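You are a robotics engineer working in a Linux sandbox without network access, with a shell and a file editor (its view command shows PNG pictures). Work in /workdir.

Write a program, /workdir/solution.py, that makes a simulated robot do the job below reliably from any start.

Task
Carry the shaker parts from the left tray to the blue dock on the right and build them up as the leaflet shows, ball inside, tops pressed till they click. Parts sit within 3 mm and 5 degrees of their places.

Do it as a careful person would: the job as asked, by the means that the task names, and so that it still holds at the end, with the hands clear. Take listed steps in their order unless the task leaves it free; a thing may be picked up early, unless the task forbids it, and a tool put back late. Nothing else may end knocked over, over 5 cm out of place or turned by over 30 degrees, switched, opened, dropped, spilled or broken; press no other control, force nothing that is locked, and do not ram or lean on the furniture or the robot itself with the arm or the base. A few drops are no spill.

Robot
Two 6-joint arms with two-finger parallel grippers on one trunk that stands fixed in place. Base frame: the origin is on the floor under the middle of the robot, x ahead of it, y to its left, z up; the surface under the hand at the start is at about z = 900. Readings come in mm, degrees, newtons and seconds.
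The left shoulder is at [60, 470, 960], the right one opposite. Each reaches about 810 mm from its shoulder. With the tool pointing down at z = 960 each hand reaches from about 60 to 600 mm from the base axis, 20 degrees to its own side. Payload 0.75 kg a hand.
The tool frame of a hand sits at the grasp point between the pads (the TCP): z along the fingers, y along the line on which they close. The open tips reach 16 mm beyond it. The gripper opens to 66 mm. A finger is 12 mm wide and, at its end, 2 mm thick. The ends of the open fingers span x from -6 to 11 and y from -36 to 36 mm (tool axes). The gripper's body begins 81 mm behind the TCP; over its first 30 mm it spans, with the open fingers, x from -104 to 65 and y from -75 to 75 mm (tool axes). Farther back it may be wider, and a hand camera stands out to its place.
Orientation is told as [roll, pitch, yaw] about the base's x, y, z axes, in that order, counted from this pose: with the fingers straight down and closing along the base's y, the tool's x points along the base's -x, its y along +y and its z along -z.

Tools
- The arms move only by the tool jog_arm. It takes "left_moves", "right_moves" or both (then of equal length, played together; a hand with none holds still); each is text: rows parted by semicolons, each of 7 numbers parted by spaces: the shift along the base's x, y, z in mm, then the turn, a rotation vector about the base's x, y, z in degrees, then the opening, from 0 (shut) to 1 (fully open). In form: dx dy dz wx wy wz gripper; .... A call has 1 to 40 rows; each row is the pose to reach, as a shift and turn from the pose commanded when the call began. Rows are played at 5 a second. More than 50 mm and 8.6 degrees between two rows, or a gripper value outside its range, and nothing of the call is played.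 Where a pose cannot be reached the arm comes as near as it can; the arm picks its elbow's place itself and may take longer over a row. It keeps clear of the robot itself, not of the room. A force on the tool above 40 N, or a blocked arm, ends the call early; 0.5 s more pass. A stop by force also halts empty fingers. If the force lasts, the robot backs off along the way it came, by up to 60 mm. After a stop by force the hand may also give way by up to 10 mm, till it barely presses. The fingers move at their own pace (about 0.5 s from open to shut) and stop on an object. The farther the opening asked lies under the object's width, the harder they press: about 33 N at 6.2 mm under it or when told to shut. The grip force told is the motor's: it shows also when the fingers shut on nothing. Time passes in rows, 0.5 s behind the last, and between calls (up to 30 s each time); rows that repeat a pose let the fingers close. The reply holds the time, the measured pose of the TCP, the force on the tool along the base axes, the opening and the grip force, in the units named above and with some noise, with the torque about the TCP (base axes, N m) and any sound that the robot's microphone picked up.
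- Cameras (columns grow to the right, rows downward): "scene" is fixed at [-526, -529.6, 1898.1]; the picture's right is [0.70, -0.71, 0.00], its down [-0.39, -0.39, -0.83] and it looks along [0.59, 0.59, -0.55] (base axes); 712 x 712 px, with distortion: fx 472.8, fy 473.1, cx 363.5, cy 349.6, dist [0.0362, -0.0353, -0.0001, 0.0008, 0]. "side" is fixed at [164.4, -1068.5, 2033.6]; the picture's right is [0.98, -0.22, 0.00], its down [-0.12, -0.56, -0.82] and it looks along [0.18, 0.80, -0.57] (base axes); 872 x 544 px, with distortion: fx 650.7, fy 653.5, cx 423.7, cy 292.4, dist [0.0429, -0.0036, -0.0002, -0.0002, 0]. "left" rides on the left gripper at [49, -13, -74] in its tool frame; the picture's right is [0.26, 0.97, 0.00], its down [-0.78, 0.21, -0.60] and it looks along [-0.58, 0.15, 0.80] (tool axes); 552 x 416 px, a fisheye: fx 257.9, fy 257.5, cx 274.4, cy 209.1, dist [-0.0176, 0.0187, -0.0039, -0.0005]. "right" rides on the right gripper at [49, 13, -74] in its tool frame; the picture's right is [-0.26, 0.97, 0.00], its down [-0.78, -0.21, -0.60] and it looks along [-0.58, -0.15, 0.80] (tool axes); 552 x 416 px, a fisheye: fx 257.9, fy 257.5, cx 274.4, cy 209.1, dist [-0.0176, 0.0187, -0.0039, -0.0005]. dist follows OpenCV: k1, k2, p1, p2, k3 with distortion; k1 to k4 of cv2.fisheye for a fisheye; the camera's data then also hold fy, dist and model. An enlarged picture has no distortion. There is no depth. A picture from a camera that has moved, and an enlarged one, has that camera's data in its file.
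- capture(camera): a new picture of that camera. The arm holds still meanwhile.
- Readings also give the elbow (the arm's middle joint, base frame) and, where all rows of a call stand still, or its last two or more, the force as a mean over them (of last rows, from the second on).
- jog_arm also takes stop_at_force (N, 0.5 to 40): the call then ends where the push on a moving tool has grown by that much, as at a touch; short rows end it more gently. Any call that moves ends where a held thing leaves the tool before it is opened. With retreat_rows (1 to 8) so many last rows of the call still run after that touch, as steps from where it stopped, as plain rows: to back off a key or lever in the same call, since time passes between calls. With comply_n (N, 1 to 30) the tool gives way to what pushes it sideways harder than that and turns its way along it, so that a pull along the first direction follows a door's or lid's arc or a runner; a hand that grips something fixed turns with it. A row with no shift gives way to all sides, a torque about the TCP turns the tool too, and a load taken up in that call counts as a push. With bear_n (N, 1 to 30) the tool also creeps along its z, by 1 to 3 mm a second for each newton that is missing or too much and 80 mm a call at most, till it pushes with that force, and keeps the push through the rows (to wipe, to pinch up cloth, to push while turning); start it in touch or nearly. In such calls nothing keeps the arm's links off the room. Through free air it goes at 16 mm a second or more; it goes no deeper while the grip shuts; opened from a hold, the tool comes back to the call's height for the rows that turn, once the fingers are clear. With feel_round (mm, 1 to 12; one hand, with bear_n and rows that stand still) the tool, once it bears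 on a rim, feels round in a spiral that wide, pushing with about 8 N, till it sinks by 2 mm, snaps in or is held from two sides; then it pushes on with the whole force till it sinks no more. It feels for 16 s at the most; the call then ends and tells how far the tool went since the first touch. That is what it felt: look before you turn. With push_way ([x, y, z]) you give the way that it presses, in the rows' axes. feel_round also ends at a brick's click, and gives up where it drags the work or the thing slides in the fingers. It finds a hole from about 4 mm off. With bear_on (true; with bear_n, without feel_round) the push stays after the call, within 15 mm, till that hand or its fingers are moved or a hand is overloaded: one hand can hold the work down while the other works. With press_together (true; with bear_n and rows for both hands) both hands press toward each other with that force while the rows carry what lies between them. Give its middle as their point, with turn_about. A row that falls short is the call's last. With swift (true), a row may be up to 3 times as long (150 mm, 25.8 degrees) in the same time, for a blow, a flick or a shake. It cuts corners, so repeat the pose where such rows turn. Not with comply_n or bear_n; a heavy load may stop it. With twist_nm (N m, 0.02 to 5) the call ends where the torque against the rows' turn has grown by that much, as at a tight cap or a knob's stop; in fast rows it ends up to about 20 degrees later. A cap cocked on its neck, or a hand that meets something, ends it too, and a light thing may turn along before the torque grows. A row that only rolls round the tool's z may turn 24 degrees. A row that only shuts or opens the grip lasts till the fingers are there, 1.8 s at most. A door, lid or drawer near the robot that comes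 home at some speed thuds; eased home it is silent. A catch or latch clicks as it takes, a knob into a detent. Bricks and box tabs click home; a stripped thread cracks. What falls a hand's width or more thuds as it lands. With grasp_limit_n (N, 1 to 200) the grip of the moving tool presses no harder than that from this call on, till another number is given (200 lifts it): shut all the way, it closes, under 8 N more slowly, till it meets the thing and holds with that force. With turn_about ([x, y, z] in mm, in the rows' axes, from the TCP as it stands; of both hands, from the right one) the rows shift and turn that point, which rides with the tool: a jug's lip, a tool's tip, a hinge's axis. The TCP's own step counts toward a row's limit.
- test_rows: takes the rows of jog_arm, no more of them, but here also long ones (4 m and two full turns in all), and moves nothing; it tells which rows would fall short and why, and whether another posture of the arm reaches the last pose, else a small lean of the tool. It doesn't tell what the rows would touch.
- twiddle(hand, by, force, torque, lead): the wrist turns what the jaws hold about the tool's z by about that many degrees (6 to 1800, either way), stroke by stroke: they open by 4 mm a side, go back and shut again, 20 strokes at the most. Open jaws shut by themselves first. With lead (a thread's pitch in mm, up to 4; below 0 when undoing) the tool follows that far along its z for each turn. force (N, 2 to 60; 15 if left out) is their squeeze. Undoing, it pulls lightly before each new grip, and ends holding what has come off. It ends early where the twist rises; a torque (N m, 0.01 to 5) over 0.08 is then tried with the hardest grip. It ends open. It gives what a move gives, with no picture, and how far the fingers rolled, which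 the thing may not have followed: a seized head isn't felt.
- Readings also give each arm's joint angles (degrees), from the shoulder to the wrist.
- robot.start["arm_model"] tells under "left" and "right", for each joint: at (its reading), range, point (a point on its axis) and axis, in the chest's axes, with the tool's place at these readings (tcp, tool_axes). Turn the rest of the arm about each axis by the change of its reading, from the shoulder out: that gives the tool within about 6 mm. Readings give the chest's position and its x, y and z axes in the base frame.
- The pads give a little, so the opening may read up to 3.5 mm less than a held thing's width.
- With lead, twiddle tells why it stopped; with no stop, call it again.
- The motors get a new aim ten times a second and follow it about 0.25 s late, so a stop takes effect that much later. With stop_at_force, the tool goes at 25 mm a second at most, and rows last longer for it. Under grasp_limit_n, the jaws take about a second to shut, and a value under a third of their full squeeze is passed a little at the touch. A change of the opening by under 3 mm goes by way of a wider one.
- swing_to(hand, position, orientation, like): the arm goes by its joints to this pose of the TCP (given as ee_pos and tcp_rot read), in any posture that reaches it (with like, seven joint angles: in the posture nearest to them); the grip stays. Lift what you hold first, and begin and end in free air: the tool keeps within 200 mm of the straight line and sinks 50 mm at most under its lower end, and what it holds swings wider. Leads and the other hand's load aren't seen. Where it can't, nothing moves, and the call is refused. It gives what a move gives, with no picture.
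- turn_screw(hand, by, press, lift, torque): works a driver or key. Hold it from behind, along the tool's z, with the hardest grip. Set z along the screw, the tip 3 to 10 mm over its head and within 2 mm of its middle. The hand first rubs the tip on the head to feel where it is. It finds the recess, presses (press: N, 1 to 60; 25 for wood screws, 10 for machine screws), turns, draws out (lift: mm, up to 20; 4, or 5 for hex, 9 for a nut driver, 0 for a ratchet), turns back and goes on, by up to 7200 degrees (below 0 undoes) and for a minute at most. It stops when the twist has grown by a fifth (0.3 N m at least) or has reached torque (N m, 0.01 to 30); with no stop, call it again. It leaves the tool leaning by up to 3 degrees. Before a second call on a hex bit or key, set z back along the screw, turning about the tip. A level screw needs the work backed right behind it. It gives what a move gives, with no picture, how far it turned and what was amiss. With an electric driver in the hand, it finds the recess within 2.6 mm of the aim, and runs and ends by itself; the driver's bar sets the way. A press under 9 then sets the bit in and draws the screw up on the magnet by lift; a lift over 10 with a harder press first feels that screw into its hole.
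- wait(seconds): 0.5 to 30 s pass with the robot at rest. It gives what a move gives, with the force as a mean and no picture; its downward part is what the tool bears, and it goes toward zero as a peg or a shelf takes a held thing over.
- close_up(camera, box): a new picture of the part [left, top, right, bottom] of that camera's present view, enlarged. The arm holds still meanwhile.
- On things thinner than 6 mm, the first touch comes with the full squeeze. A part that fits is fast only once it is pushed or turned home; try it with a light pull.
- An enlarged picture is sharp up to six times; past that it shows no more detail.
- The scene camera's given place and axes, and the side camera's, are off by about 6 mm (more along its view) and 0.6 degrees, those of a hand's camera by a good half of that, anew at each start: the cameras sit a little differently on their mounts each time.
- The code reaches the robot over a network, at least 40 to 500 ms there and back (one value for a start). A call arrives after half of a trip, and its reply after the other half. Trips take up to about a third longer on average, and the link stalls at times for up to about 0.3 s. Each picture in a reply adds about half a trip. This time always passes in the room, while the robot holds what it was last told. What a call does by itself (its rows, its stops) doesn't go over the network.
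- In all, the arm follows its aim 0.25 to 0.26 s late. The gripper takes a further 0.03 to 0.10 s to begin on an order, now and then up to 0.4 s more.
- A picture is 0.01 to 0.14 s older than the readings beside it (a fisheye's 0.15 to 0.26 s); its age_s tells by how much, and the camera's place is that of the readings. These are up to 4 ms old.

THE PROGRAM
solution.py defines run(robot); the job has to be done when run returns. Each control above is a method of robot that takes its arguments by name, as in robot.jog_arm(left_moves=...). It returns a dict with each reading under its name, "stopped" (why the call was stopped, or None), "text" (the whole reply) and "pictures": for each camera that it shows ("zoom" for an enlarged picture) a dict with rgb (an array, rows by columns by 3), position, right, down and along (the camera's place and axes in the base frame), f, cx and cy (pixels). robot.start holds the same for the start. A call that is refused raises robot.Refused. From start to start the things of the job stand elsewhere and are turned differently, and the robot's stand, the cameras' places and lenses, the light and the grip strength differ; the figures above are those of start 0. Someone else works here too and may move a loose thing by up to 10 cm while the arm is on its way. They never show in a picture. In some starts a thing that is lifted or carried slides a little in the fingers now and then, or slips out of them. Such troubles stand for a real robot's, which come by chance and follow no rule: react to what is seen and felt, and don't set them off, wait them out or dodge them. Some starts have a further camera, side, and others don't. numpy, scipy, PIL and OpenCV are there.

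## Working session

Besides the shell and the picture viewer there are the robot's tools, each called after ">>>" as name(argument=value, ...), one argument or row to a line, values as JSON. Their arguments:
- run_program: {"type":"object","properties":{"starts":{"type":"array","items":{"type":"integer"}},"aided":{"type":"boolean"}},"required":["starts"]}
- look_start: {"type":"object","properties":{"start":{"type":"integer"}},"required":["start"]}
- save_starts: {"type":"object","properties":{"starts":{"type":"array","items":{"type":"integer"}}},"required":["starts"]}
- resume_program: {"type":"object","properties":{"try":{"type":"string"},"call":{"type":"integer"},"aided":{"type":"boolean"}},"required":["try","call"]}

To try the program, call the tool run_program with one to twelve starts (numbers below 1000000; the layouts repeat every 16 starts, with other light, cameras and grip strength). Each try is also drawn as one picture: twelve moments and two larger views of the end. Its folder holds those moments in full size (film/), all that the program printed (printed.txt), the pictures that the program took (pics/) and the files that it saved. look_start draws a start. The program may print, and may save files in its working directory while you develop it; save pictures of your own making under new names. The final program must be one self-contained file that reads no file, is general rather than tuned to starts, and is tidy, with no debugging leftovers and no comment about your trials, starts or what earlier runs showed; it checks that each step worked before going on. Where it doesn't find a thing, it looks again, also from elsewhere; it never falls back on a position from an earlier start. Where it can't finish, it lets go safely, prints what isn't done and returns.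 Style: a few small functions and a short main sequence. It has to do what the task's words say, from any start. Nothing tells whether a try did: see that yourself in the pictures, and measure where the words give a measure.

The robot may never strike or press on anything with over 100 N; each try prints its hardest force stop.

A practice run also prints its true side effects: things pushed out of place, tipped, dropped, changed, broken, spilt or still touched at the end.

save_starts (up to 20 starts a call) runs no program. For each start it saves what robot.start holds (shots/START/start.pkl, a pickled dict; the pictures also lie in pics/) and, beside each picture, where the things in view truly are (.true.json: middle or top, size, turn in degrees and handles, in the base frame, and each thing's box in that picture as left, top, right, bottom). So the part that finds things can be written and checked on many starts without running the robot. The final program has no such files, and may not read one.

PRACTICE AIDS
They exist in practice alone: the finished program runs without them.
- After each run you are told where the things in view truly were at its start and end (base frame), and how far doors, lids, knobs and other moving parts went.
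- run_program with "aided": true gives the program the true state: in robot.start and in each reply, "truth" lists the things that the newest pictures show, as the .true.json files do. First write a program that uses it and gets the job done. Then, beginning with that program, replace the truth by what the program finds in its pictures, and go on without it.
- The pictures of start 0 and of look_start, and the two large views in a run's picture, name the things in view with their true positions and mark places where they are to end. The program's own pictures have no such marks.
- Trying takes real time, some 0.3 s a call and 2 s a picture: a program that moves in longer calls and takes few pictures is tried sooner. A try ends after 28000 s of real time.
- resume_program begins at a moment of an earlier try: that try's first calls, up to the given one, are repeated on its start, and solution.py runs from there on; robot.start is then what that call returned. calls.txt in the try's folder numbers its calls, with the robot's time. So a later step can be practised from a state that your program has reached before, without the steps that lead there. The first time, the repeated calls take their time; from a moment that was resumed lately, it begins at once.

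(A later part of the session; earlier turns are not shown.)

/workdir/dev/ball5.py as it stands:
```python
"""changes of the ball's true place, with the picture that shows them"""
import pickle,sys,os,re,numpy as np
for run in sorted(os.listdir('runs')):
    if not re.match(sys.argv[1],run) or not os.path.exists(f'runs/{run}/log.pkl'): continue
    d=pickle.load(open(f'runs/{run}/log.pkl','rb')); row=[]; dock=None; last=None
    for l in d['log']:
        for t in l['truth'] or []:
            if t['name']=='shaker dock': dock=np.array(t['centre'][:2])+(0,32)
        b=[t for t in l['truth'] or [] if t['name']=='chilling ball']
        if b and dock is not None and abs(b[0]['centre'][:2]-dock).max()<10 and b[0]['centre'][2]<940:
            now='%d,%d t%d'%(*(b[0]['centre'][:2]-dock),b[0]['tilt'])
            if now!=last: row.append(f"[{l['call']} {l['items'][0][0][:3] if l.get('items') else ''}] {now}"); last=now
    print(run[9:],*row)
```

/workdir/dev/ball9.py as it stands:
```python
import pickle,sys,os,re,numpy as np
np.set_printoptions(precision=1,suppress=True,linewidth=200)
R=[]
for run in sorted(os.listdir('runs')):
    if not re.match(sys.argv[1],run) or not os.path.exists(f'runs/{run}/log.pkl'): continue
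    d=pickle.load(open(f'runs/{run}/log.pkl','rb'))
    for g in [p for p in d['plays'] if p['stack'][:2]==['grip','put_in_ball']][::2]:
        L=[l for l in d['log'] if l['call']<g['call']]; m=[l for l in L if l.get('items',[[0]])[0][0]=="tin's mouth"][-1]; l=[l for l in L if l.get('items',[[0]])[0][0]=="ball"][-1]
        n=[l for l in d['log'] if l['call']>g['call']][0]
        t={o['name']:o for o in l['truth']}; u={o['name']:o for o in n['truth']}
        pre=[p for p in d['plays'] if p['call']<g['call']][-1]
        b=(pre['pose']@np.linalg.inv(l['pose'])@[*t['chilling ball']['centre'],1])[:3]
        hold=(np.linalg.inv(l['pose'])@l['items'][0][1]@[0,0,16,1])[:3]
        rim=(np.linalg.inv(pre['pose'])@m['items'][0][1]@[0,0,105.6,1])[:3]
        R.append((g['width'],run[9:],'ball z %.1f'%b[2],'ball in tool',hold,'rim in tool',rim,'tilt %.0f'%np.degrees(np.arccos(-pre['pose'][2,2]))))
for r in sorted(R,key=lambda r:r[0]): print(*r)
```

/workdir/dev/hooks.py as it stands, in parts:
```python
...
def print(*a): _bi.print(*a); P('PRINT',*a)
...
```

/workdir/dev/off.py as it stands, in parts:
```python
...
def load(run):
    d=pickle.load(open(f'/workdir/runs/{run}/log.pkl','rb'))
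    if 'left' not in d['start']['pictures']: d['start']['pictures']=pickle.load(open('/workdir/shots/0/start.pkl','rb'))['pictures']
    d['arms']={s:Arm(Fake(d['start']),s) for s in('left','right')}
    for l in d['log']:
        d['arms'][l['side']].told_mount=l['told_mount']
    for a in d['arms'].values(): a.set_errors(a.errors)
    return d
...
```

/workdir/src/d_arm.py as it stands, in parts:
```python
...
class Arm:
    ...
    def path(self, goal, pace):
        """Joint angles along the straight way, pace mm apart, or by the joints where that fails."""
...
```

```bash
cd /workdir && cat src/a_geometry.py src/b_shapes.py src/c_vision.py
```

```text
"""Build the cocktail shaker in its dock.

Both arms first calibrate themselves on the tray and the dock with their hand cameras. Each part is
then found by its outline, set down between the arms by the left hand, and built in by the right.
Lengths are in mm, angles in degrees, poses are 4 x 4 matrices in the base frame.
"""
from contextlib import suppress
from dataclasses import dataclass
from functools import cached_property

import cv2
import numpy as np
from numpy.linalg import inv, norm
from scipy.optimize import least_squares
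from scipy.spatial.transform import Rotation

COUNTER = 900.0
FULL_OPEN = 66.0
UP = np.array([0.0, 0.0, 1.0])


class Trouble(Exception):
    """A step did not work."""


class Lost(Trouble):
    """Trying again would not help."""


# ---------------------------------------------------------------- poses

def frame(shift=(0, 0, 0), turn=(0, 0, 0)):
    """The pose (or poses) with this shift and this rotation vector."""
    shift, turn = np.broadcast_arrays(np.asarray(shift, float), np.radians(turn))
    pose = np.tile(np.eye(4), shift.shape[:-1] + (1, 1))
    pose[..., :3, :3] = Rotation.from_rotvec(turn.copy()).as_matrix()
    pose[..., :3, 3] = shift
    return pose


def gap(pose, origin):
    """Shift and rotation vector, along the base axes, that lead from origin to pose."""
    turn = Rotation.from_matrix(pose[..., :3, :3] @ np.swapaxes(origin[..., :3, :3], -1, -2))
    return np.concatenate([place(pose) - place(origin), turn.as_rotvec(degrees=True)], -1)


def moved(pose, step):
    """The pose after a shift and a turn about its own origin, both along the base axes."""
    step = np.asarray(step, float)
    return frame(place(pose) + step[..., :3], step[..., 3:]) @ frame(-place(pose)) @ pose


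def between(start, end, count):
    return moved(start, np.outer(np.linspace(0, 1, count), gap(end, start)))


def place(pose):
    return pose[..., :3, 3]


def raised(pose, height):
    return frame(np.multiply.outer(height, UP)) @ pose


def spun(angle):
    return frame(turn=np.multiply.outer(angle, UP))


def apply(pose, points):
    return points @ np.swapaxes(pose[..., :3, :3], -1, -2) + pose[..., None, :3, 3]


def unit(vectors):
    return vectors / (norm(vectors, axis=-1, keepdims=True) + 1e-12)


def bearing(vector):
    return np.degrees(np.arctan2(vector[..., 1], vector[..., 0]))


def lean(pose):
    """Angle between the pose's z axis and the vertical."""
    return np.degrees(np.arccos(np.clip(pose[..., 2, 2], -1, 1)))


def attitude(heading, tilt):
    """A tool that points down, leaning toward the heading by tilt, its jaws closing level."""
    return spun(heading) @ frame(turn=np.multiply.outer(180 - np.asarray(tilt), [0, 1, 0]))


def grid(*axes):
    return np.stack(np.meshgrid(*axes, indexing="ij"), -1).reshape(-1, len(axes)).astype(float)


# ---------------------------------------------------------------- shapes

SPINS = spun(range(0, 360, 10))


def circle(radius, height, count):
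    """Points and tangents of a level circle."""
    angle = np.arange(count) * 2 * np.pi / count
    out = np.c_[np.cos(angle), np.sin(angle), 0 * angle]
    return radius * out + height * UP, np.cross(UP, out)


def segment(start, end, count):
    """Points and tangents of a straight edge, short of its corners."""
    points = start + np.outer(np.linspace(0.08, 0.92, count), end - start)
    return points, np.tile(unit(end - start), (count, 1))


def joined(curves):
    return [np.concatenate(column) for column in zip(*curves)]


class Lathe:
    """A round body: its profile as (radius, height) from the foot up, and its sharp rings."""

    def __init__(self, name, profile, rings=(), least_match=0.6):
        self.name, self.least_match = name, least_match
        self.radii, self.heights = np.array(profile, float).T
        self.radius, self.height = self.radii.max(), self.heights[-1]
        self.rings = [circle(r, z, 48) for r, z in rings]
        self.middle, self.size = frame(UP * self.height / 2), np.hypot(self.radius, self.height / 2)
        self.points = joined(circle(r, z, 12) for r, z in profile)[0]
        self.lying = min(range(60, 130), key=lambda angle: self.centre(self.stance(angle))[2])
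        self.tipping = np.degrees(np.arctan2(self.radii[0], self.height / 2))

    def centre(self, pose):
        return place(pose @ self.middle)

    def stance(self, angle):
        """The pose in which the body leans by that angle on the ground, its middle over the origin."""
        pose = frame(turn=(0, angle, 0)) @ inv(self.middle)
        return raised(pose, -apply(pose, self.points)[:, 2].min())

    def rests(self):
        """The ways in which it can come to rest after a fall."""
        lying = spun(range(0, 360, 8)) @ self.stance(self.lying)
        return np.array([self.stance(0), self.stance(180), *lying])

    def leavings(self):
        """The ways in which a hand can leave it: standing, about to right itself, or lying."""
        angles = [self.lying, -self.lying, *np.linspace(-0.5, 0.5, 5) * self.tipping]
        return np.concatenate([SPINS @ self.stance(angle) for angle in angles])

    def radius_at(self, z):
        return np.interp(z, self.heights, self.radii)

    def distance(self, points):
        z = points[..., 2]
        beside = norm(points[..., :2], axis=-1) - self.radius_at(z)
        return np.maximum(beside, abs(z - self.height / 2) - self.height / 2)

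    def hides(self, points, eye, margin=-0.3):
        """Which of the points the body hides from the eye."""
        ways = unit(eye - points)
        nearest = ((place(self.middle) - points) * ways).sum(1, keepdims=True)
        steps = np.maximum(nearest + np.linspace(-self.size, self.size, 40), 5)
        return (self.distance(points[:, None] + steps[..., None] * ways[:, None]) < margin).any(1)

    def flanks(self, eye):
        """The lines along which the eye's rays graze the body."""
        z = np.linspace(0.02, 0.98, 25) * self.height
        r, slope = self.radius_at(z), (self.radius_at(z + 0.1) - self.radius_at(z - 0.1)) / 0.2
        cosine = (r + slope * (eye[2] - z)) / (norm(eye[:2]) + 1e-6)
        z, r, slope, cosine = (column[abs(cosine) < 1] for column in (z, r, slope, cosine))
        for side in (-1, 1):
            angle = np.arctan2(eye[1], eye[0]) + side * np.arccos(cosine)
            out = np.c_[np.cos(angle), np.sin(angle), 0 * angle]
            yield r[:, None] * out + z[:, None] * UP, unit(slope[:, None] * out + UP)

    def outline(self, eye):
        """Points and tangents of the edges that show from the eye, all in the body's frame."""
        points, tangents = joined([*self.rings, *self.flanks(eye)])
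        stretch = np.cumsum(norm(np.cross(tangents, unit(eye - points)), axis=1))
        spaced = np.diff(stretch // 0.6, prepend=-1) > 0    # a foreshortened edge gets fewer points
        shown = spaced & ~self.hides(points, eye)
        return points[shown], tangents[shown]


class Ball(Lathe):
    def __init__(self, radius):
        angle = np.linspace(0, np.pi, 13)
        super().__init__("ball", radius * np.c_[np.sin(angle), 1 - np.cos(angle)])

    def rests(self):
        return SPINS[:1]

    def leavings(self):
        return SPINS

    def outline(self, eye):
        centre = UP * self.radius
        depth = self.radius ** 2 / norm(eye - centre)
        points, tangents = circle(np.sqrt(self.radius ** 2 - depth ** 2), depth, 72)
        facing = aimed(centre, eye)
        return apply(facing, points), tangents @ facing[:3, :3].T


class Slab:
    """A dark rectangular plate with rounded edges, and the seats that stand on it."""

    def __init__(self, name, size, rounding, seats=()):
        self.name, self.rounding = name, rounding
        self.half, self.height = np.array(size[:2]) / 2, size[2]
        self.radius = norm(self.half)
        self.seats = {seat: frame((0, y, self.height)) for seat, y in seats}
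        self.rings = [(apply(pose, points), tangents)
                      for seat, pose in self.seats.items() for points, tangents in seat.rings]

    def beyond(self, points):
        """How far outside the plate's border the points lie."""
        return (abs(points[..., :2]) - self.half).max(-1)

    def far_sides(self, eye):
        for out in np.array([[1, 0, 0], [0, 1, 0], [-1, 0, 0], [0, -1, 0]]):
            reach, along = abs(out[:2]) @ self.half, np.cross(UP, out) * [*self.half, 0]
            if eye @ out < reach:
                core = (reach - self.rounding) * out + (self.height - self.rounding) * UP
                edge = core + self.rounding * unit(np.cross(along, eye - core))
                yield segment(edge - along, edge + along, 40)

    def outline(self, eye):
        return joined([*self.far_sides(eye), *self.rings])


class Fingertips:
    """The edges of the open fingers, as the hand's own camera sees them."""

    EDGES = np.array([[(-1.1, 0.25, 16), (-15.25, 4.05, -24)], [(-1.1, 0.25, 16), (8.4, 0.25, 16)],
                      [(8.4, 2.35, 16), (14.6, 14.75, -14)]]) + [0, FULL_OPEN / 2, 0]

    def outline(self, _):
        return joined(segment(*edge * [1, side, 1], 16) for edge in self.EDGES for side in (-1, 1))


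def aimed(eye, target):
    """A pose at the eye whose z axis points at the target."""
    way = unit(target - eye)
    return frame(eye) @ attitude(bearing(way), np.degrees(np.arccos(-way[2])))


TIN = Lathe("tin", [(22.5, 0), (28.6, 105.6)],
            [(21.5, 0.3), (22.2, 1), (28.1, 105.6)], least_match=0.53)
MOUTH = Lathe("tin's mouth", [(22.5, 0), (28.6, 105.6)], [(27.7, 105.6), (28.5, 105.6)], least_match=0.5)
BALL = Ball(16)
STRAINER = Lathe("strainer", [(31.5, 0), (31.5, 14), (14.3, 37.3), (14, 49.5), (13.2, 51.5)],
                 [(31.5, 0), (31.5, 14), (14.4, 37.3), (13.2, 51.5)], least_match=0.5)
CAP = Lathe("cap", [(17, 0), (17, 20.7), (15.4, 23.1)], [(14.3, 0), (16.9, 0), (15.4, 23.1)])
JIGGER = Lathe("jigger", [(20, 0), (20, 4), (9.5, 38), (9.5, 42.5), (16, 62.7), (16, 71.3)],
               [(19.9, 0), (16, 71.3), (13.5, 71.3)])
CUP = Lathe("cup", [(24, 0), (33, 88)], [(24, 0), (33, 88)], least_match=0.44)
SHAKER_SEAT = Lathe("shaker seat", [(32, 0), (32, 24)], [(27, 24), (32, 24)])
JIGGER_SEAT = Lathe("jigger seat", [(26, 0), (26, 9)], [(22.25, 9), (26, 9)])
DOCK = Slab("dock", (100, 170, 16), 2.0, [(SHAKER_SEAT, 32), (JIGGER_SEAT, -45)])
TRAY = Slab("tray", (190, 270, 12), 1.0)
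TRAY_FLOOR = 4.0
FINGERTIPS = Fingertips()
# The leaflet's steps: each part, what it goes onto, and how far above the foot of that.
STEPS = {TIN: (SHAKER_SEAT, 0), BALL: (TIN, 4), STRAINER: (TIN, 97.5), CAP: (STRAINER, 37.5),
         JIGGER: (JIGGER_SEAT, 0)}


# ---------------------------------------------------------------- seeing

FAINT = 0.06    # slope of an edge that barely shows


def pixels(picture, rays):
    """Where rays, given in the camera's axes, fall in a picture."""
    off_axis = norm(rays[..., :2], axis=-1, keepdims=True) + 1e-9
    angle = np.arctan2(off_axis, rays[..., 2:])
    if picture.get("model") == "fisheye":
        spread = angle * np.polyval([*picture["dist"][::-1], 1], angle ** 2)
    else:
        spread = np.tan(np.minimum(angle, 1.5))
    focal = [picture["f"], picture.get("fy", picture["f"])]
    return rays[..., :2] / off_axis * spread * focal + [picture["cx"], picture["cy"]]


def camera_pose(picture):
    axes = np.array([picture["right"], picture["down"], picture["along"]]).T
    return frame(picture["position"], Rotation.from_matrix(axes).as_rotvec(degrees=True))


def sample(image, at, border=cv2.BORDER_REPLICATE):
    return cv2.remap(image, np.float32(at), None, cv2.INTER_LINEAR, borderMode=border)


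class View:
    """A hand camera's picture, redrawn as by a pinhole camera that looks straight at a target."""

    SIZE = 440

    def __init__(self, picture, camera, target, radius, fingers):
        self.camera, self.pose = camera, aimed(place(camera), target)
        self.scale = 2 * radius / self.SIZE
        self.focal = norm(target - place(camera)) / self.scale
        self.eye, self.to_view = place(camera), inv(self.pose)
        steps = (np.arange(self.SIZE) - self.SIZE / 2) / self.focal
        rays = np.dstack([*np.meshgrid(steps, steps), np.ones((self.SIZE, self.SIZE))])
        source = pixels(picture, rays @ (inv(camera) @ self.pose)[:3, :3].T)
        self.rgb = sample(np.float32(picture["rgb"]), source)
        self.tone = np.sqrt(cv2.GaussianBlur(self.rgb, (0, 0), 0.8) + 4)
        clear = sample(np.ones(picture["rgb"].shape[:2], np.uint8), source, cv2.BORDER_CONSTANT)
        for corners in fingers:
            cv2.fillConvexPoly(clear, cv2.convexHull(np.int32(self.project(corners))), 0)
        self.clear = cv2.erode(clear, np.ones((7, 7)), borderValue=0)

    def project(self, points, pose=np.eye(4)):
        seen = apply(self.to_view @ pose, points)
        return seen[..., :2] * (self.focal / np.maximum(seen[..., 2:], 5)) + self.SIZE / 2

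    def cells(self, at):
        """Rows and columns of the pixels nearest to these picture positions."""
        index = np.clip(at + 0.5, 0, self.SIZE - 1).astype(int)
        return index[..., 1], index[..., 0]

    def trace(self, pose, points, tangents):
        """Picture positions and normals of a curve."""
        at = self.project(points, pose)
        along = self.project(points + 0.1 * tangents, pose) - at
        return at, unit(along[..., ::-1] * [-1, 1])

    def outline(self, shape, pose, others=()):
        """The shape's visible edge points, with their positions and normals in the picture."""
        points, tangents = shape.outline(place(inv(pose) @ self.pose))
        at, normals = self.trace(pose, points, tangents)
        points = apply(pose, points)
        shown = self.clear[self.cells(at)] > 0
        for other, where in others:
            shown &= ~other.hides(apply(inv(where), points), place(inv(where) @ self.pose), 1)
        return points[shown], at[shown], normals[shown]

    @cached_property
    def grain(self):
        """Per pixel a complex number: twice the angle of its edge's normal, and its clearness."""
        across, down = (cv2.Sobel(self.tone, -1, *order) / 8 for order in [(1, 0), (0, 1)])
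        doubled = (across + 1j * down) ** 2
        return doubled.sum(2) / (abs(doubled).sum(2) + FAINT ** 2) * self.clear

    def alignment(self, at, normals):
        """From 1, where an edge with this normal passes, to -1, where one crosses it."""
        cosine = (self.grain[self.cells(at)] * (normals[..., 0] - 1j * normals[..., 1]) ** 2).real
        return cosine * cosine ** 2

    def likeness(self, shape, poses):
        """How well the outline runs along edges, in poses that all turn one side to the eye."""
        points, tangents = shape.outline(place(inv(poses[0]) @ self.pose))
        likeness = np.ones(len(poses))
        for step in (11, 2):
            hopeful = likeness > 0.2
            curves = self.trace(poses[hopeful], points[::step], tangents[::step])
            likeness[hopeful] = self.alignment(*curves).mean(1)
        return likeness

    def search(self, shape, spots, stances):
        """The poses on these spots in which the shape seems to show, the likeliest first."""
        spots = spots[self.clear[self.cells(self.project(spots + UP * shape.radius))] > 0]
        poses = frame(spots) @ spun(bearing(spots - self.eye))
        bands = norm((spots - self.eye)[:, :2], axis=1) // 10
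        likeness = np.zeros((len(spots), len(stances)))
        for band in np.unique(bands):
            for k, stance in enumerate(stances):
                likeness[bands == band, k] = self.likeness(shape, poses[bands == band] @ stance)
        while likeness.max(initial=0) > 0.35:
            best, k = np.unravel_index(likeness.argmax(), likeness.shape)
            yield poses[best] @ stances[k]
            close = norm(spots - spots[best], axis=1) < 1.5 * shape.radius
            likeness[np.ix_(close, abs(lean(stances) - lean(stances[k])) < 1)] = 0

    def edges_near(self, at, normals, reach, darker=False):
        """Offset (pixels) and clearness (0 to 1) of the best edge along each normal."""
        step = max(0.5, reach / 25)
        offsets = np.arange(-int(reach / step) - 2, int(reach / step) + 3) * step
        line = at[:, None] + normals[:, None] * offsets[:, None]
        along = normals[:, None, ::-1] * [1, -1]
        profile = sum(sample(self.tone, line + k * along) for k in (-3, -1.5, 0, 1.5, 3)) / 5
        change = (profile[:, 2:] - profile[:, :-2]) / (2 * step)
        slope = np.maximum(change[..., 0], 0) if darker else norm(change, axis=2)
        before, here, after = slope[:, :-2], slope[:, 1:-1], slope[:, 2:]
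        aligned = np.clip(2 * self.alignment(line[:, 2:-2], normals[:, None]), 0, 1)
        peaks = here * (here > before) * (here >= after) * aligned
        nearness = np.exp(-(offsets[2:-2] / reach) ** 2)
        best = np.arange(len(at)), (np.sqrt(peaks) * nearness).argmax(1)
        bend = np.minimum(before[best] - 2 * here[best] + after[best], -1e-9)
        fine = np.clip((before[best] - after[best]) / (2 * bend), -1, 1)
        clearness = aligned[best] * np.minimum(peaks[best] / (2 * FAINT), 1)
        return offsets[2:-2][best[1]] + step * fine, clearness


@dataclass
class Sighting:
    view: View
    pose: np.ndarray
    match: float                    # share of the visible outline that lies on edges
    certainty: np.ndarray = None    # inverse covariance of the shift and turn


def clearest(sightings, least=0.0):
    good = [sighting for sighting in sightings if sighting.match >= least]
    return max(good, key=lambda sighting: sighting.match, default=None)


def edge_equations(view, shape, pose, reach, others, darker):
    """How a small step of the pose moves each outline point, and how far off its edge lies (mm)."""
    points, at, normals = view.outline(shape, pose, others)
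    if not len(points):
        return np.zeros((0, 6)), np.zeros(0), np.zeros(0)
    offsets, weights = view.edges_near(at, normals, max(reach / view.scale, 2), darker)
    nudged = apply(moved(pose, 0.01 * np.eye(6)) @ inv(pose), points)
    slopes = ((view.project(nudged) - at) * normals).sum(2).T / 0.01
    return slopes * view.scale, offsets * view.scale, weights


def fit(view, shape, guess, doubt, reaches, others=(), darker=False, start=np.zeros(6)):
    """Pull the shape's outline onto the edges; doubt tells how far off the guess may be."""
    pose, prior = moved(guess, start), np.diag(np.array(doubt, float) ** -2)
    grain = max(0.15, 0.6 * view.scale)
    for reach in reaches:
        slopes, offsets, clearness = edge_equations(view, shape, pose, reach, others, darker)
        step, pull = np.zeros(6), prior @ gap(guess, pose)
        for width in np.geomspace(max(reach, grain), max(reach / 4, grain), 5):
            weights = clearness / (1 + ((offsets - slopes @ step) / width) ** 2) ** 2
            weighted = slopes.T * weights / (3 * width) ** 2
            certainty = weighted @ slopes + prior
            step = np.linalg.solve(certainty, weighted @ offsets + pull)
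        pose = moved(pose, step)
    hits = clearness * (abs(offsets - slopes @ step) < 2 * grain)
    return Sighting(view, pose, hits.sum() / max(len(hits), 40), certainty)


def best_fit(view, shape, guess, doubt, others):
    """Fit from many starts, since shiny things show false edges beside the true ones."""
    starts = np.random.default_rng(0).uniform(-1, 1, (20, 6)) * np.linspace(0, 2, 20)[:, None] ** 0.5
    return clearest(fit(view, shape, guess, doubt, (doubt[0] + 1, 2.5, 1.5, 1, 0.6), others, start=start)
                    for start in starts * doubt)


def orient_cap(sighting):
    """The cap has one outline either way round; its open end shows as a bright rim round a hollow."""
    view, pose = sighting.view, sighting.pose
    facing = unit(place(inv(pose @ CAP.middle) @ view.pose))[2]
    rings = np.array([circle(radius, CAP.height * (facing > 0), 48)[0] for radius in (15.7, 11.5)])
    rim, hollow = view.tone[view.cells(view.project(rings, pose))].sum(-1)
    if abs(facing) < 0.25:
        sighting.match = 0
    elif (np.median(rim / hollow) > 1.05) == (facing > 0):
        sighting.pose = pose @ CAP.stance(180)


def tint(view, slab):
    """Per pixel, from 0 to 1: whether it is darker than the counter and, for the dock, bluer."""
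    red, _, blue = np.moveaxis(view.rgb / np.percentile(view.rgb, 85, axis=(0, 1)), -1, 0)
    bluer = 8 * (blue - red) / (blue + 0.1) if slab is DOCK else 1
    return np.clip(np.minimum(3.2 - 4 * red, bluer), 0, 1)


def spot_slab(view, slab):
    """A rough sighting of the plate: where the counter has a patch of its size and tint."""
    cell, span = 5.0, int(slab.radius / 5) + 5
    xs, ys = np.arange(0, 900, cell), view.eye[1] + np.arange(-600, 600, cell)
    at = view.project(grid(xs, ys, [COUNTER + slab.height])).reshape(len(xs), len(ys), 2)
    plan = np.float32((tint(view, slab) - 0.5) * view.clear)[view.cells(at)]
    steps = np.arange(-span, span + 1) * cell
    found = []
    for yaw in range(-90, 90, 5):
        local = apply(spun(-yaw), grid(steps, steps, [0]))
        beyond = slab.beyond(local).reshape(len(steps), -1)
        inside, border = beyond < -3, (beyond > 3) & (beyond < 22)
        score = cv2.filter2D(plan, -1, inside / inside.sum() - border / border.sum(),
                             borderType=cv2.BORDER_CONSTANT)
        i, j = np.unravel_index(score.argmax(), score.shape)
        found.append(Sighting(view, frame((xs[i], ys[j], COUNTER), yaw * UP), score[i, j]))
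    return clearest(found)


def fit_slab(view, slab, guess, reach, tilt):
    """Fit the plate's border first, then all of it, whichever way round matches better."""
    border = Slab(slab.name, (*2 * slab.half, slab.height), slab.rounding)
    doubt = [2 * reach, 2 * reach, 4 * tilt, tilt, tilt, reach / 3]
    rough = fit(view, border, guess, doubt, np.geomspace(reach, 2, 6), darker=True).pose
    ways = [rough, rough @ spun(180)] if slab.rings else [rough]
    return clearest(fit(view, slab, way, doubt, (3, 2, 1.5, 1, 1)) for way in ways)


def sight_slab(view, slab, expected, tilt):
    """Look for the plate both where it is expected and anywhere in the view."""
    spot = spot_slab(view, slab)
    guesses = [(expected, 6), (spot.pose if spot.match > 0.45 else None, 20)]
    return clearest((fit_slab(view, slab, guess, reach, tilt)
                     for guess, reach in guesses if guess is not None), 0.58)
```

```bash
cd /workdir && cat src/e_calibration.py src/f_scene.py
```

```text
# ---------------------------------------------------------------- calibration

ARM_DOUBT = np.repeat([1.5, 0.8, 0.8, 3, 2.5, 2, 3, 0.4, 6, 0.4], [1] * 6 + [3] * 4)
VIEW_DOUBT = np.repeat([0.2, 0.05], 3)


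class Calibration:
    """Finds both arms' errors, and where the plates lie, from sightings of plates and fingertips."""

    def __init__(self, arms):
        self.shots = {arm: [] for arm in arms}
        self.plates = {}

    def count(self, arm, mark):
        return sum(shot[0] is mark for shot in self.shots[arm])

    def note(self, arm, view, mark, sighting):
        weight = np.linalg.cholesky(inv(inv(sighting.certainty) + np.diag(VIEW_DOUBT ** 2))).T
        self.shots[arm].append((mark, arm.joints, view.camera, sighting.pose, weight))
        start = [arm.errors for arm in self.shots]
        start += [(*pose[:2, 3], bearing(pose[:3, 0])) for pose in self.plates.values()]
        self.assume(least_squares(self.misfit, np.concatenate(start), loss="soft_l1", f_scale=2).x)

    def assume(self, values):
        errors, spots = np.split(values, [len(self.shots) * len(ARM_DOUBT)])
        for arm, own in zip(self.shots, errors.reshape(-1, len(ARM_DOUBT))):
            arm.set_errors(own)
        for plate, (x, y, yaw) in zip(self.plates, spots.reshape(-1, 3)):
            self.plates[plate] = frame((x, y, COUNTER), yaw * UP)

    def misfit(self, values):
        self.assume(values)
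        misses = [arm.errors / ARM_DOUBT for arm in self.shots]
        for arm in filter(self.shots.get, self.shots):
            marks, joints, cameras, seen, weights = map(np.array, zip(*self.shots[arm]))
            tools = arm.pose_at(joints)
            poses = np.array([self.plates.get(mark, tool) for mark, tool in zip(marks, tools)])
            miss = gap(cameras @ inv(tools @ arm.mount) @ poses, seen)
            misses.append((weights @ miss[..., None]).ravel())
        return np.concatenate(misses)

    def add_plate(self, arm, view, plate):
        tilt = 2 if len(self.shots[arm]) > 3 else 6
        if sighting := sight_slab(view, plate, self.plates.get(plate), tilt):
            self.plates.setdefault(plate, sighting.pose)
            self.note(arm, view, plate, sighting)

    def add_fingertips(self, arm, view):
        rough = fit(view, FINGERTIPS, arm.pose, [4, 4, 4, 1, 1, 1], (8, 6, 4, 2)).pose
        sighting = fit(view, FINGERTIPS, rough, [9, 9, 9, 3, 3, 3], (2.5, 1.5, 1, 0.6))
        if sighting.match > 0.9:
            self.note(arm, view, FINGERTIPS, sighting)


# ---------------------------------------------------------------- the counter and what is on it

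# How far off a guessed pose may be.
STANDING = [4, 4, 1, 0.3, 0.3, 0.3]
SEATED = [2, 2, 1, 1, 1, 1]
HELD = [4, 4, 5, 5, 5, 5]
ASKEW = [6, 6, 5, 10, 10, 10]
NEARBY = frame(grid(range(-4, 5, 2), range(-4, 5, 2), [0]))
# Things that can look like a piece of another come last.
SHAPES = [SHAKER_SEAT, JIGGER_SEAT, TIN, STRAINER, JIGGER, CUP, CAP, BALL]
SIDES = [(0, 30), (45, 25), (-45, 35)]    # swing and slant of the looks at one place


class Scene:
    """Where things were last seen."""

    def __init__(self, left, right):
        self.arms = self.left, self.right = left, right
        self.plates, self.poses, self.cups, self.built = {}, {}, [], []
        self.fallen = None    # the part that need not be upright any more
        self.tried = []       # tool poses used in the present step; a new attempt prefers others

    def put_plate(self, plate, pose):
        if plate is DOCK:
            for part in self.built:
                self.poses[part] = pose @ inv(self.plates[DOCK]) @ self.poses[part]
        self.poses.update({seat: pose @ spot for seat, spot in plate.seats.items()})
        self.plates[plate] = pose

    def put(self, shape, pose):
        """Enter a thing in place of whatever was taken to stand there; a cup displaces no part."""
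        def apart(other, where):
            least = max(28, 0.85 * (other.radii[0] + shape.radii[0]))
            return norm((other.centre(where) - shape.centre(pose))[:2]) > least

        self.cups = [where for where in self.cups if apart(CUP, where)]
        if shape is not CUP:
            self.poses = {other: where for other, where in self.poses.items()
                          if apart(other, where) or other not in self.loose()} | {shape: pose}
        elif all(apart(*thing) for thing in self.poses.items()):
            self.cups.append(pose)

    def upset(self, part):
        self.fallen = None if part is BALL else part

    def loose(self):
        return [shape for shape in SHAPES if shape not in [*DOCK.seats, *self.built]]

    def things(self):
        return [*self.poses.items(), *((CUP, pose) for pose in self.cups)]

    def goal(self, part):
        base, height = STEPS[part]
        return self.poses[base] @ frame(UP * height)

    def lane(self, ahead, y):
        """A point on the counter, so far ahead of the line through tray and dock."""
        dock, tray = place(self.plates[DOCK]), place(self.plates[TRAY])
        return np.array([np.interp(y, (dock[1], tray[1]), (dock[0], tray[0])) + ahead, y, COUNTER])

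    def beyond(self, plate, points):
        return plate.beyond(apply(inv(self.plates[plate]), points))

    def on_ground(self, points):
        level = (COUNTER + TRAY_FLOOR * (self.beyond(TRAY, points) < 0)
                 + DOCK.height * (self.beyond(DOCK, points) < 0))
        return np.c_[points[:, :2], level]

    def spot(self, part):
        """The point of the ground under the part's middle."""
        return self.on_ground(part.centre(self.poses[part])[None])[0]

    def room(self, points, but_at=None):
        """Least distance of each set of points from all that stands on the counter."""
        z = points[..., 2] - COUNTER
        distances = [shape.distance(apply(inv(pose), points)) for shape, pose in self.things()
                     if but_at is None or norm((shape.centre(pose) - but_at)[:2]) > 15]
        if self.plates:
            distances += [np.maximum(abs(self.beyond(TRAY, points) + 2) - 2, z - TRAY.height),
                          np.maximum(self.beyond(DOCK, points), z - DOCK.height)]
        return np.min([z + 10, *distances], axis=(0, -1))

    def explains(self, view, shape, guess, fallen):
        """Whether a known thing accounts for what looks like the shape in this pose."""
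        axis, rank = apply(guess, np.outer(np.linspace(0, shape.height, 9), UP)), SHAPES.index
        return any(norm(shape.centre(pose - guess)) < 8 if other is shape
                   else other.hides(apply(inv(pose), axis), place(inv(pose) @ view.pose)).mean() > 0.4
                   and (other not in self.loose() or view.likeness(other, NEARBY @ pose).max() > 0.25)
                   for other, pose in self.things() if fallen or rank(other) <= rank(shape))


def travel(scene, arm, goal):
    """Go to the pose, rising over whatever is in the way. A load is carried no higher than need be."""
    path, points = arm.path(goal, 25), hand_points(arm.width)
    route, lifts = arm.pose_at(path), np.zeros(len(path))
    if arm.load:
        points = np.concatenate([points, apply(arm.hold, arm.load.points)])
        heights = route[:, 2, 3] - route[[0, -1], 2, 3].min()
        route, lifts[[0, -1]] = raised(route, -heights), heights[[0, -1]]
    for lift in range(0, 300, 10):
        lifts = np.maximum(lifts, (lift + 10) * (scene.room(apply(raised(route, lift), points)) < 30))
    steps = np.arange(len(path))
    route = raised(route, (lifts - 25 * np.maximum(abs(steps - steps[:, None]) - 1, 0)).max(1))
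    if route[0, 2, 3] > arm.pose[2, 3] + 5:
        arm.move(route[0])
    arm.follow(arm.joints_for(route, path))
    if route[-1, 2, 3] > goal[2, 3] + 5:
        arm.move(goal)


def park(scene, arm):
    home = frame((250, 430 * arm.sign, COUNTER + 300)) @ attitude(-10 * arm.sign, 5)
    if norm(gap(home, arm.pose)) > 40:
        if arm.pose[2, 3] < COUNTER + 170:
            arm.move(raised(arm.pose, COUNTER + 200 - arm.pose[2, 3]))
        travel(scene, arm, home)


def make_way(scene, arm):
    park(scene, scene.left if arm is scene.right else scene.right)


def approach(scene, arm, target, swing, slant, distance):
    """Go to where the camera sees the target about so."""
    changes = grid([0, -15, 15, -30, 30], range(-20, 41, 5), range(-80, 201, 40))
    poses = arm.viewpoint(target, *(changes + [swing, slant, distance]).T)
    cost = (norm(changes / [20, 10, 60], axis=1) + 10 * np.maximum(-arm.ease(poses), 0)
            + 100 * np.maximum(COUNTER + 170 - poses[:, 2, 3], 0)
            + 100 * np.maximum(35 - scene.room(apply(poses, hand_points(FULL_OPEN))), 0))
    make_way(scene, arm)
    travel(scene, arm, poses[cost.argmin()])
    if arm.opening < FULL_OPEN:
        arm.grip(FULL_OPEN)
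    arm.rest()


def look(scene, arm, target, radius, swing=0, slant=30, distance=360):
    approach(scene, arm, target, swing, slant, distance)
    return arm.snap(target, radius)


def sightings(scene, arm, shape, *guesses):
    """Fit the shape in an enlarged picture, from each of the guesses, given as (pose, doubt)."""
    centre = shape.centre(guesses[0][0])
    view = arm.snap(centre, shape.size + 12)
    others = [(other, pose) for other, pose in scene.things()
              if other is not shape and other.distance(apply(inv(pose), centre))[0] > 0]
    if arm.load not in (None, shape):
        others.append((arm.load, arm.pose @ arm.hold))
    return [best_fit(view, shape, pose, doubt, others) for pose, doubt in guesses]


def sight(scene, arm, shape, *guesses):
    """The best sighting; the first guess stands unless another matches clearly better."""
    first, *others = sightings(scene, arm, shape, *guesses)
    return clearest(others, first.match + 0.06) or first


def measure(scene, arm, shape, *guesses):
    """The pose of a thing that has to be near the guess."""
    arm.rest()
    sighting = sight(scene, arm, shape, *guesses)
    if sighting.match < 0.85 * shape.least_match:
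        raise Trouble(f"the {shape.name} does not show where it was expected")
    return sighting.pose


def notice(scene, arm, view, shape, spots, fallen=False):
    """Take a closer look at whatever resembles the shape in the view."""
    for guess in view.search(shape, spots, shape.rests() if fallen else SPINS[:1]):
        guesses = [(guess, STANDING)] + fallen * [(guess, ASKEW), (guess @ shape.stance(180), ASKEW)]
        glance = clearest(fit(view, shape, *each, (4, 2.5, 1.5)) for each in guesses)
        if glance.match > shape.least_match - 0.1 and not scene.explains(view, shape, guess, fallen):
            sighting = sight(scene, arm, shape, *guesses)
            if shape is CAP and scene.fallen is CAP:
                orient_cap(sighting)
            if sighting.match > shape.least_match + 0.08 * fallen:
                scene.put(shape, sighting.pose)
        if shape in scene.poses and norm(shape.centre(scene.poses[shape] - guess)) < shape.size:
            return


def scan(scene, target, side=SIDES[0]):
    """Look at the counter round the target and take note of what is there."""
    arm = scene.left if target[1] > 0 else scene.right
    view = look(scene, arm, target + 20 * UP, 170, *side)
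    steps = np.arange(-170, 171, 2.5)
    spots = scene.on_ground(target + grid(steps, steps, [0]))
    for shape in scene.loose():
        notice(scene, arm, view, shape, spots)
    if scene.fallen and scene.fallen not in scene.poses:
        notice(scene, arm, view, scene.fallen, spots, fallen=True)


def scan_for(scene, part, target, side):
    """Whether a fresh look at the target shows the part."""
    scene.poses.pop(part, None)
    scan(scene, target, side)
    return part in scene.poses


def confirmed(scene, part, first_side):
    """Whether another look shows the part in the same pose."""
    pose, spot = scene.poses[part], scene.spot(part)
    for side in sorted(SIDES, key=lambda side: side == first_side):
        if scan_for(scene, part, spot, side):
            if norm(place(scene.poses[part] - pose)) < 8:
                return True
            pose, spot = scene.poses[part], scene.spot(part)
    return False


def find(scene, part):
    """Look for the part where it was last seen, then all over the counter, till two looks agree."""
    tray, dock = place(scene.plates[TRAY]), place(scene.plates[DOCK])
    centre = scene.spot(part) if part in scene.poses else tray
    nearby = [(centre, side) for side in SIDES if part in scene.poses]
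    tiles = sorted((scene.lane(ahead, y) for ahead in (-50, 110)
                    for y in np.arange(tray[1] + 240, dock[1] - 200, -160)),
                   key=lambda tile: norm(tile - centre))
    for sweep in SIDES:
        for target, side in nearby + [(tile, sweep) for tile in tiles]:
            if scan_for(scene, part, target, side) and confirmed(scene, part, side):
                return
        scene.upset(part)
    raise Lost(f"the {part.name} is nowhere to be seen")


def find_plate(scene, arm, plate):
    for swing in (0, 30, -30):
        views = [look(scene, arm, np.array([400, y * arm.sign, COUNTER]), 450, swing, 25, 420)
                 for y in (450, 300, 150)]
        if sighting := clearest((spot_slab(view, plate) for view in views), 0.55):
            return sighting.pose
    raise Trouble(f"the {arm.side} hand sees no {plate.name}")


def calibrate(scene):
    """Each arm looks at its own plate from all round, then at the other one's."""
    left, right = scene.left, scene.right
    calibration = Calibration([left, right])
    around = [(0, 5), (110, 5), (55, 35), (0, 25), (-110, 5), (-55, 35), (0, 40), (0, -5)]
    for arm, plate in [(right, DOCK), (left, TRAY), (left, DOCK), (right, TRAY)]:
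        own = plate not in calibration.plates
        pose = find_plate(scene, arm, plate) if own else calibration.plates[plate]
        angles = around if own else [(0, 55), (-25 * arm.sign, 55), (15 * arm.sign, 45)]
        distance = 1.3 * plate.radius + 140 if own else 520
        for swing, slant in angles:
            view = look(scene, arm, place(pose), plate.radius + 45, swing, slant, distance)
            if not calibration.count(arm, FINGERTIPS):
                calibration.add_fingertips(arm, arm.snap(place(arm.pose), 55, with_fingers=True))
            calibration.add_plate(arm, view, plate)
            pose = calibration.plates.get(plate, pose)
        if own and calibration.count(arm, plate) < len(angles) / 2:
            raise Trouble(f"the {arm.side} arm could not be calibrated")
    for plate, pose in calibration.plates.items():
        scene.put_plate(plate, pose)
```

```bash
cd /workdir && grep -n -A18 "^def put_in_ball" runs/050_start7201/solution.py | head -30; grep -n "TIN.height - " runs/050_start7201/solution.py; python dev/ball9.py '05[01]'; python dev/ball5.py '05[01]'; ls runs/050_start7201 runs/043_start9600; tail -30 runs/043_start9607/out.txt 2>/dev/null | cut -c1-300
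```

```text
1285:def put_in_ball(scene):
1286-    """Centre the ball in the tin's mouth, against which its outline shows best, and let it go."""
1287-    arm, target = scene.right, bring_over(scene, BALL)
1288-    target = raised(target, GRIP[BALL] - apply(inv(arm.hold), PAD)[0, 2])
1289-    arm.land(target @ inv(arm.hold), beyond=-6)
1290-    check_hold(scene, arm)
1291-    goal = aim_anew(scene, BALL, target) @ inv(arm.hold)
1292-    arm.land(goal, beyond=0)
1293-    arm.centre(goal)
1294-    arm.grip(girth(BALL) + 3)
1295-    arm.grip(girth(BALL) - 11, 2)
1296-    arm.move(raised(arm.pose, 50), 8)
1297-    if holding(arm):
1298-        raise Trouble("the ball stayed in the hand")
1299-    scene.poses[BALL], arm.load = scene.goal(BALL), None
1300-
1301-
1302-def put_on(scene, part):
1303-    """Put the part onto its base. A top slides the last bit by itself, so as not to tilt the tin."""
1230:    return place(scene.poses[base] @ frame(UP * (TIN.height - 15 if part is BALL else height)))
30.2 9609 ball z 1021.4 ball in tool [ 2.   0.2 11.4] rim in tool [ 1.7  0.6 11.4] tilt 10
34.2 9611 ball z 1018.6 ball in tool [ 3.9  0.  11.8] rim in tool [3.9 0.6 9.4] tilt 1
34.2 7201 ball z 1022.3 ball in tool [ 4.1  0.5 13.2] rim in tool [ 4.5  0.5 14.7] tilt 10
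34.3 8088 ball z 1025.4 ball in tool [ 5.1  0.2 11.6] rim in tool [ 5.   1.3 16.4] tilt 1
34.4 7210 ball z 1019.0 ball in tool [ 4.6 -0.1 13.8] rim in tool [ 4.4 -0.3 12. ] tilt 5
34.4 8088 ball z 1019.1 ball in tool [ 4.7  0.3 10.2] rim in tool [5.6 0.6 8.8] tilt 2
35.1 7201 ball z 1022.3 ball in tool [ 3.8  0.5 11.5] rim in tool [ 3.8  0.5 12.6] tilt 11
35.2 9608 ball z 1016.9 ball in tool [ 3.5  0.3 11.8] rim in tool [3.2 0.4 8.7] tilt 0
35.2 9608 ball z 1025.0 ball in tool [ 5.3  0.3 14. ] rim in tool [ 5.5  0.2 17.7] tilt 1
35.4 9611 ball z 1025.2 ball in tool [ 3.1  0.  11.5] rim in tool [ 3.8  0.9 15.7] tilt 1
7201 [256 bal] 1,0 t1 [380 str] 1,-1 t2 [475 cap] 1,-1 t3 [481 cap] 2,-1 t3 [510 cap] 1,-1 t4
7210 [252 bal] 0,1 t4 [384 str] 0,1 t3 [390 str] 1,1 t2 [422 str] -1,1 t8 [518 cap] -1,1 t7 [549 cap] -1,1 t8
8088 [257 bal] 3,1 t0 [351 str] 4,1 t2 [382 str] 4,1 t1 [473 cap] 4,1 t2 [502 cap] 4,1 t3
9608 [256 bal] 1,0 t1 [373 str] 1,0 t2 [539 cap] 2,-1 t2
9609 [405 bal] 0,-1 t3 [524 str] 0,-1 t2 [630 cap] -1,-1 t1 [653 cap] 0,-1 t2
9611 [255 bal] 1,0 t3 [387 str] 1,-1 t4 [490 cap] 2,-1 t4 [519 cap] 2,-1 t5
7201 [262 bal] 2,-1 t3 [369 str] 2,-1 t5 [427 str] 3,-1 t6 [542 cap] 4,-2 t11
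8088 [278 bal] 2,-1 t4 [554 cap] 3,-1 t4 [609 cap] 2,-1 t4
9608 [399 bal] 1,0 t3 [598 str] 1,1 t3 [751 cap] 1,0 t3
9611 [254 bal] 1,0 t4 [370 str] 1,-1 t3 [592 cap] 1,-1 t4
runs/043_start9600:
calls.txt
film
film.png
pics
printed.txt
solution.py

runs/050_start7201:
calls.txt
film
film.png
log.pkl
log.pkl.seen
out.txt
pics
printed.txt
solution.py
```

```bash
cd /workdir && cat > dev/ball10.py <<'EOF'
import pickle,sys,os,re,numpy as np
np.set_printoptions(precision=1,suppress=True,linewidth=200)
for run in sorted(os.listdir('runs')):
    if not re.match(sys.argv[1],run) or not os.path.exists(f'runs/{run}/log.pkl'): continue
    d=pickle.load(open(f'runs/{run}/log.pkl','rb'))
    g=[p for p in d['plays'] if p['stack'][:2]==['grip','put_in_ball']][-2]
    L=[l for l in d['log'] if l['call']<g['call']]; m=[l for l in L if l.get('items',[[0]])[0][0]=="tin's mouth"][-1]; l=[l for l in L if l.get('items',[[0]])[0][0]=="ball"][-1]
    hold=np.linalg.inv(l['pose'])@l['items'][0][1]@[0,0,16,1]
    rim=(m['items'][0][1]@[0,0,105.6,1])[:3]
    P=[p for p in d['plays'] if m['call']-4<p['call']<=g['call']]
    print(run,' '.join('%s(%.1f,%.1f,%.0f)'%(p['stack'][1][0],*((p['pose']@hold)[:3]-rim)) for p in P))
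EOF
python dev/ball10.py '05[01]'; cat dev/hooks.py
```

```text
050_start7201 l(-1.4,-0.5,7) l(0.4,0.3,5) l(-0.1,0.2,4) l(-0.0,-0.0,2) l(-0.2,-0.2,1) c(-0.3,-0.2,1) c(-0.3,-0.2,1) c(-0.3,-0.2,1) c(-0.3,-0.2,1) c(-0.2,-0.1,1) p(0.1,-0.5,2)
050_start7210 l(-0.5,0.8,2) l(-0.5,0.7,1) l(-0.4,0.7,-1) l(-0.2,0.6,-1) c(-0.3,0.5,-2) c(-0.4,0.4,-2) c(-0.5,0.3,-2) c(-0.1,0.2,-2) p(0.4,-0.6,-2)
050_start8088 l(-1.5,1.0,7) l(-0.6,0.0,7) l(-0.5,0.0,6) l(-0.1,-0.1,5) l(0.2,-0.1,3) l(-0.4,-0.2,1) l(-0.0,-0.2,-0) c(-0.1,-0.2,-1) c(-0.2,-0.2,-1) c(-0.2,-0.3,-1) c(0.9,0.1,-1) c(0.9,-0.0,-1) p(0.7,0.1,-1)
050_start9608 l(-0.6,0.6,3) l(-0.5,0.7,2) l(-0.3,0.5,1) l(0.3,-0.8,0) l(0.6,-0.8,-1) c(0.5,-0.8,-1) c(0.4,-0.6,-1) c(0.4,-0.5,-2) c(-0.2,-0.2,-3) p(-0.5,0.6,-3)
050_start9609 l(-0.7,0.7,7) l(-0.5,-0.1,5) l(-0.1,0.0,4) l(0.2,-0.2,3) l(0.4,-0.3,1) c(-0.1,-0.4,-0) p(-0.1,-0.7,-2)
050_start9611 l(0.3,0.3,6) l(0.1,0.0,4) l(-0.2,0.0,2) l(0.3,-0.3,1) l(0.5,-0.3,1) l(0.4,-0.2,-0) l(0.5,-0.4,-2) c(0.3,-0.5,-2) p(-0.2,-0.4,-3)
051_start7201 c(-0.8,-0.6,2) c(0.2,-0.3,2) c(0.2,-0.3,2) c(0.2,-0.2,2) c(0.2,-0.2,2) c(0.2,-0.1,2) c(0.2,0.1,2) p(0.1,0.6,1)
051_start8088 c(-2.1,0.5,6) c(-0.8,1.2,5) c(-0.8,1.2,5) c(-0.7,0.2,5) c(-0.6,0.2,5) c(-0.6,0.2,6) c(1.6,0.4,5) c(1.5,-0.2,5) c(0.3,-1.1,5) c(0.2,-1.1,5) p(0.2,-1.0,5)
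051_start9608 c(-1.2,-0.5,4) c(-1.2,-0.5,4) c(-1.1,-0.5,4) c(0.1,0.2,4) p(0.4,-0.6,4)
051_start9611 c(-0.3,-0.3,5) c(-0.5,-0.1,4) c(-0.5,-0.1,4) c(-0.5,-0.0,4) c(-1.2,0.8,4) c(0.1,1.4,4) c(0.3,0.9,4) c(0.9,-0.2,4) c(0.9,-0.5,4) c(0.9,-0.5,4) p(0.6,-0.4,4)


# ======== development hooks
import pickle as _pk, time as _time, sys as _sys, builtins as _bi
np.set_printoptions(precision=2,suppress=True,linewidth=200)
LOG=[]; PLAYS=[]; OUT={}; CALLS=[0]; LAST={}
def P(*a): _bi.print(f'[{CALLS[0]}]',*a,file=open('out.txt','a'))
def print(*a): _bi.print(*a); P('PRINT',*a)
def _stack(n=9):
    f=_sys._getframe(2); o=[]
    while f and len(o)<n:
        if not f.f_code.co_name.startswith(('_','<')): o.append(f.f_code.co_name)
        f=f.f_back
    return o
TN={"tin's mouth":'shaker tin','tin':'shaker tin','ball':'chilling ball','strainer':'strainer top','cap':'shaker cap','jigger':'copper jigger'}
class _Spy:
    def __init__(s,r): s._r=r; s.start=r.start; s.Refused=r.Refused
    def __getattr__(s,n):
        f=getattr(s._r,n)
        def _g(**k):
            CALLS[0]+=1; r=f(**k)
            if r.get('heard'): P('HEARD',r['heard'],n,_stack(4),r.get('right_ft_force'))
            if r.get('stopped'): P('STOPPED',r['stopped'],_stack())
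            if 'short' in r.get('text',''): P('TEXT',r['text'][:400])
            if n in('capture','close_up'):
                LAST['truth']=r.get('truth') or []
                for t in LAST['truth']:
                    if t['name'] in TN.values() and t['centre'][2]<890: raise Lost('dev: off the counter')
                    if t['name'] in('shaker dock','drying tray'):
                        o=LAST.setdefault(t['name'],t['centre'])
                        if norm(np.subtract(o,t['centre']))>2.5: P('MOVED',t['name'],o,t['centre']); LAST[t['name']]=t['centre']
            LAST['clock']=r.get('clock',LAST.get('clock')); return r
        return _g
_vinit=View.__init__
def _vi(self,picture,*a,**k):
    _vinit(self,picture,*a,**k); self.picture=picture
View.__init__=_vi
_snap=Arm.snap
def _sn(self,target,radius,*a,**k):
    v=_snap(self,target,radius,*a,**k)
    p=dict(v.picture); p['png']=cv2.imencode('.png',p.pop('rgb'))[1]
    LOG.append(dict(side=self.side,joints=self.joints,errors=self.errors,width=self.width,target=np.array(target),radius=radius,pic=p,pose=self.pose,camera=v.camera,told_mount=self.told_mount,call=CALLS[0],stack=_stack(),truth=LAST.get('truth')))
    return v
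Arm.snap=_sn
_play=Arm.play
def _pl(self,*a,**k):
    try: return _play(self,*a,**k)
    finally: PLAYS.append(dict(side=self.side,q=self.joints,aim=self.aim,pose=self.pose,push=self.push,width=self.width,call=CALLS[0],stack=_stack()))
Arm.play=_pl
_bf=best_fit; MATCHES=[]
def best_fit(view,shape,guess,doubt,others):
    s=_bf(view,shape,guess,doubt,others); MATCHES.append(round(float(s.match),2)); LAST['others']=others; return s
_sight=sight
def sight(scene,arm,shape,*guesses):
    MATCHES.clear(); s=_sight(scene,arm,shape,*guesses); (guess,doubt),others=guesses[0],LAST['others']; t=[(t['centre'],t.get('tilt')) for t in LAST.get('truth',[]) if t['name']==TN.get(shape.name)]
    LOG[-1].update(items=[(shape.name,s.pose)],match=s.match,guess=guess,doubt=doubt,others=[(o.name,p) for o,p in others])
    P(f'  #{len(LOG)-1}',LOG[-1]['side'][0],'/'.join([n for n in LOG[-1]['stack'] if n not in('sight','sightings','measure','remeasure')][:2]),shape.name,'%.2f'%s.match,*([MATCHES] if len(MATCHES)>1 else []),'d',gap(s.pose,guess)[:5],'at',place(s.pose@shape.middle).round(1),'lean %.1f'%lean(s.pose),*t)
    return s
def _trace(name,fmt):
    f=globals()[name]
    def _w(*a,**k):
        r=f(*a,**k); P(name,fmt(a,r)); return r
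    globals()[name]=_w
_trace('scan',lambda a,r:(a[1:3],[s.name for s in a[0].poses if s in a[0].loose()],len(a[0].cups)))
_trace('pick',lambda a,r:(a[1].side,a[2].name,'tilt %.0f width %.1f'%(180-lean(a[3]),a[1].width)))
_trace('free_spot',lambda a,r:a[1].centre(r[0]))
_trace('plan',lambda a,r:(a[1].side,a[2].name,'%.1f'%r[0],'tilt %.0f'%(180-lean(r[1]))))
_trace('placing',lambda a,r:'lean %.0f tilt %.0f'%(lean(r),180-lean(r@inv(a[1].hold))))
_trace('seen_at_goal',lambda a,r:(a[1].name,r))
_trace('tamp',lambda a,r:a[1].name)
_land=Arm.land
def _ld(self,goal,*a,**k):
    _land(self,goal,*a,**k); P('landed',gap(self.pose,goal)[:3],self.push)
Arm.land=_ld
_trace('install',lambda a,r:(a[1].name,LAST['clock']))
_cal=calibrate
def calibrate(scene):
    key=round(float(np.sum(scene.left.robot.start['pictures']['scene']['position']))+scene.left.robot.start['pictures']['scene']['f'],1)
    if key in globals().get('KNOWN',{}):
        c=Calibration([scene.left,scene.right]); c.plates={DOCK:None,TRAY:None}; c.assume(np.array(KNOWN[key]))
        for pl,po in c.plates.items(): scene.put_plate(pl,po)
    else: _cal(scene)
    OUT['key']=key; OUT['x']=np.concatenate([scene.left.errors,scene.right.errors]+[(*p[:2,3],bearing(p[:3,0])) for p in scene.plates.values()]); P('calibrated',OUT['x'][36:])
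_run=run
def run(robot):
    t=_time.time()
    try: _run(_Spy(robot))
    finally:
        P('real %.0f cpu %.0f'%(_time.time()-t,_time.process_time()),'pictures',len(LOG))
        st=dict(robot.start); st['pictures']={k:dict(v,rgb=np.zeros(v['rgb'].shape[:2]+(0,))) for k,v in st.get('pictures',{}).items()}
        _pk.dump(dict(log=LOG,start=st,plays=PLAYS,**OUT),open('log.pkl','wb'))
```

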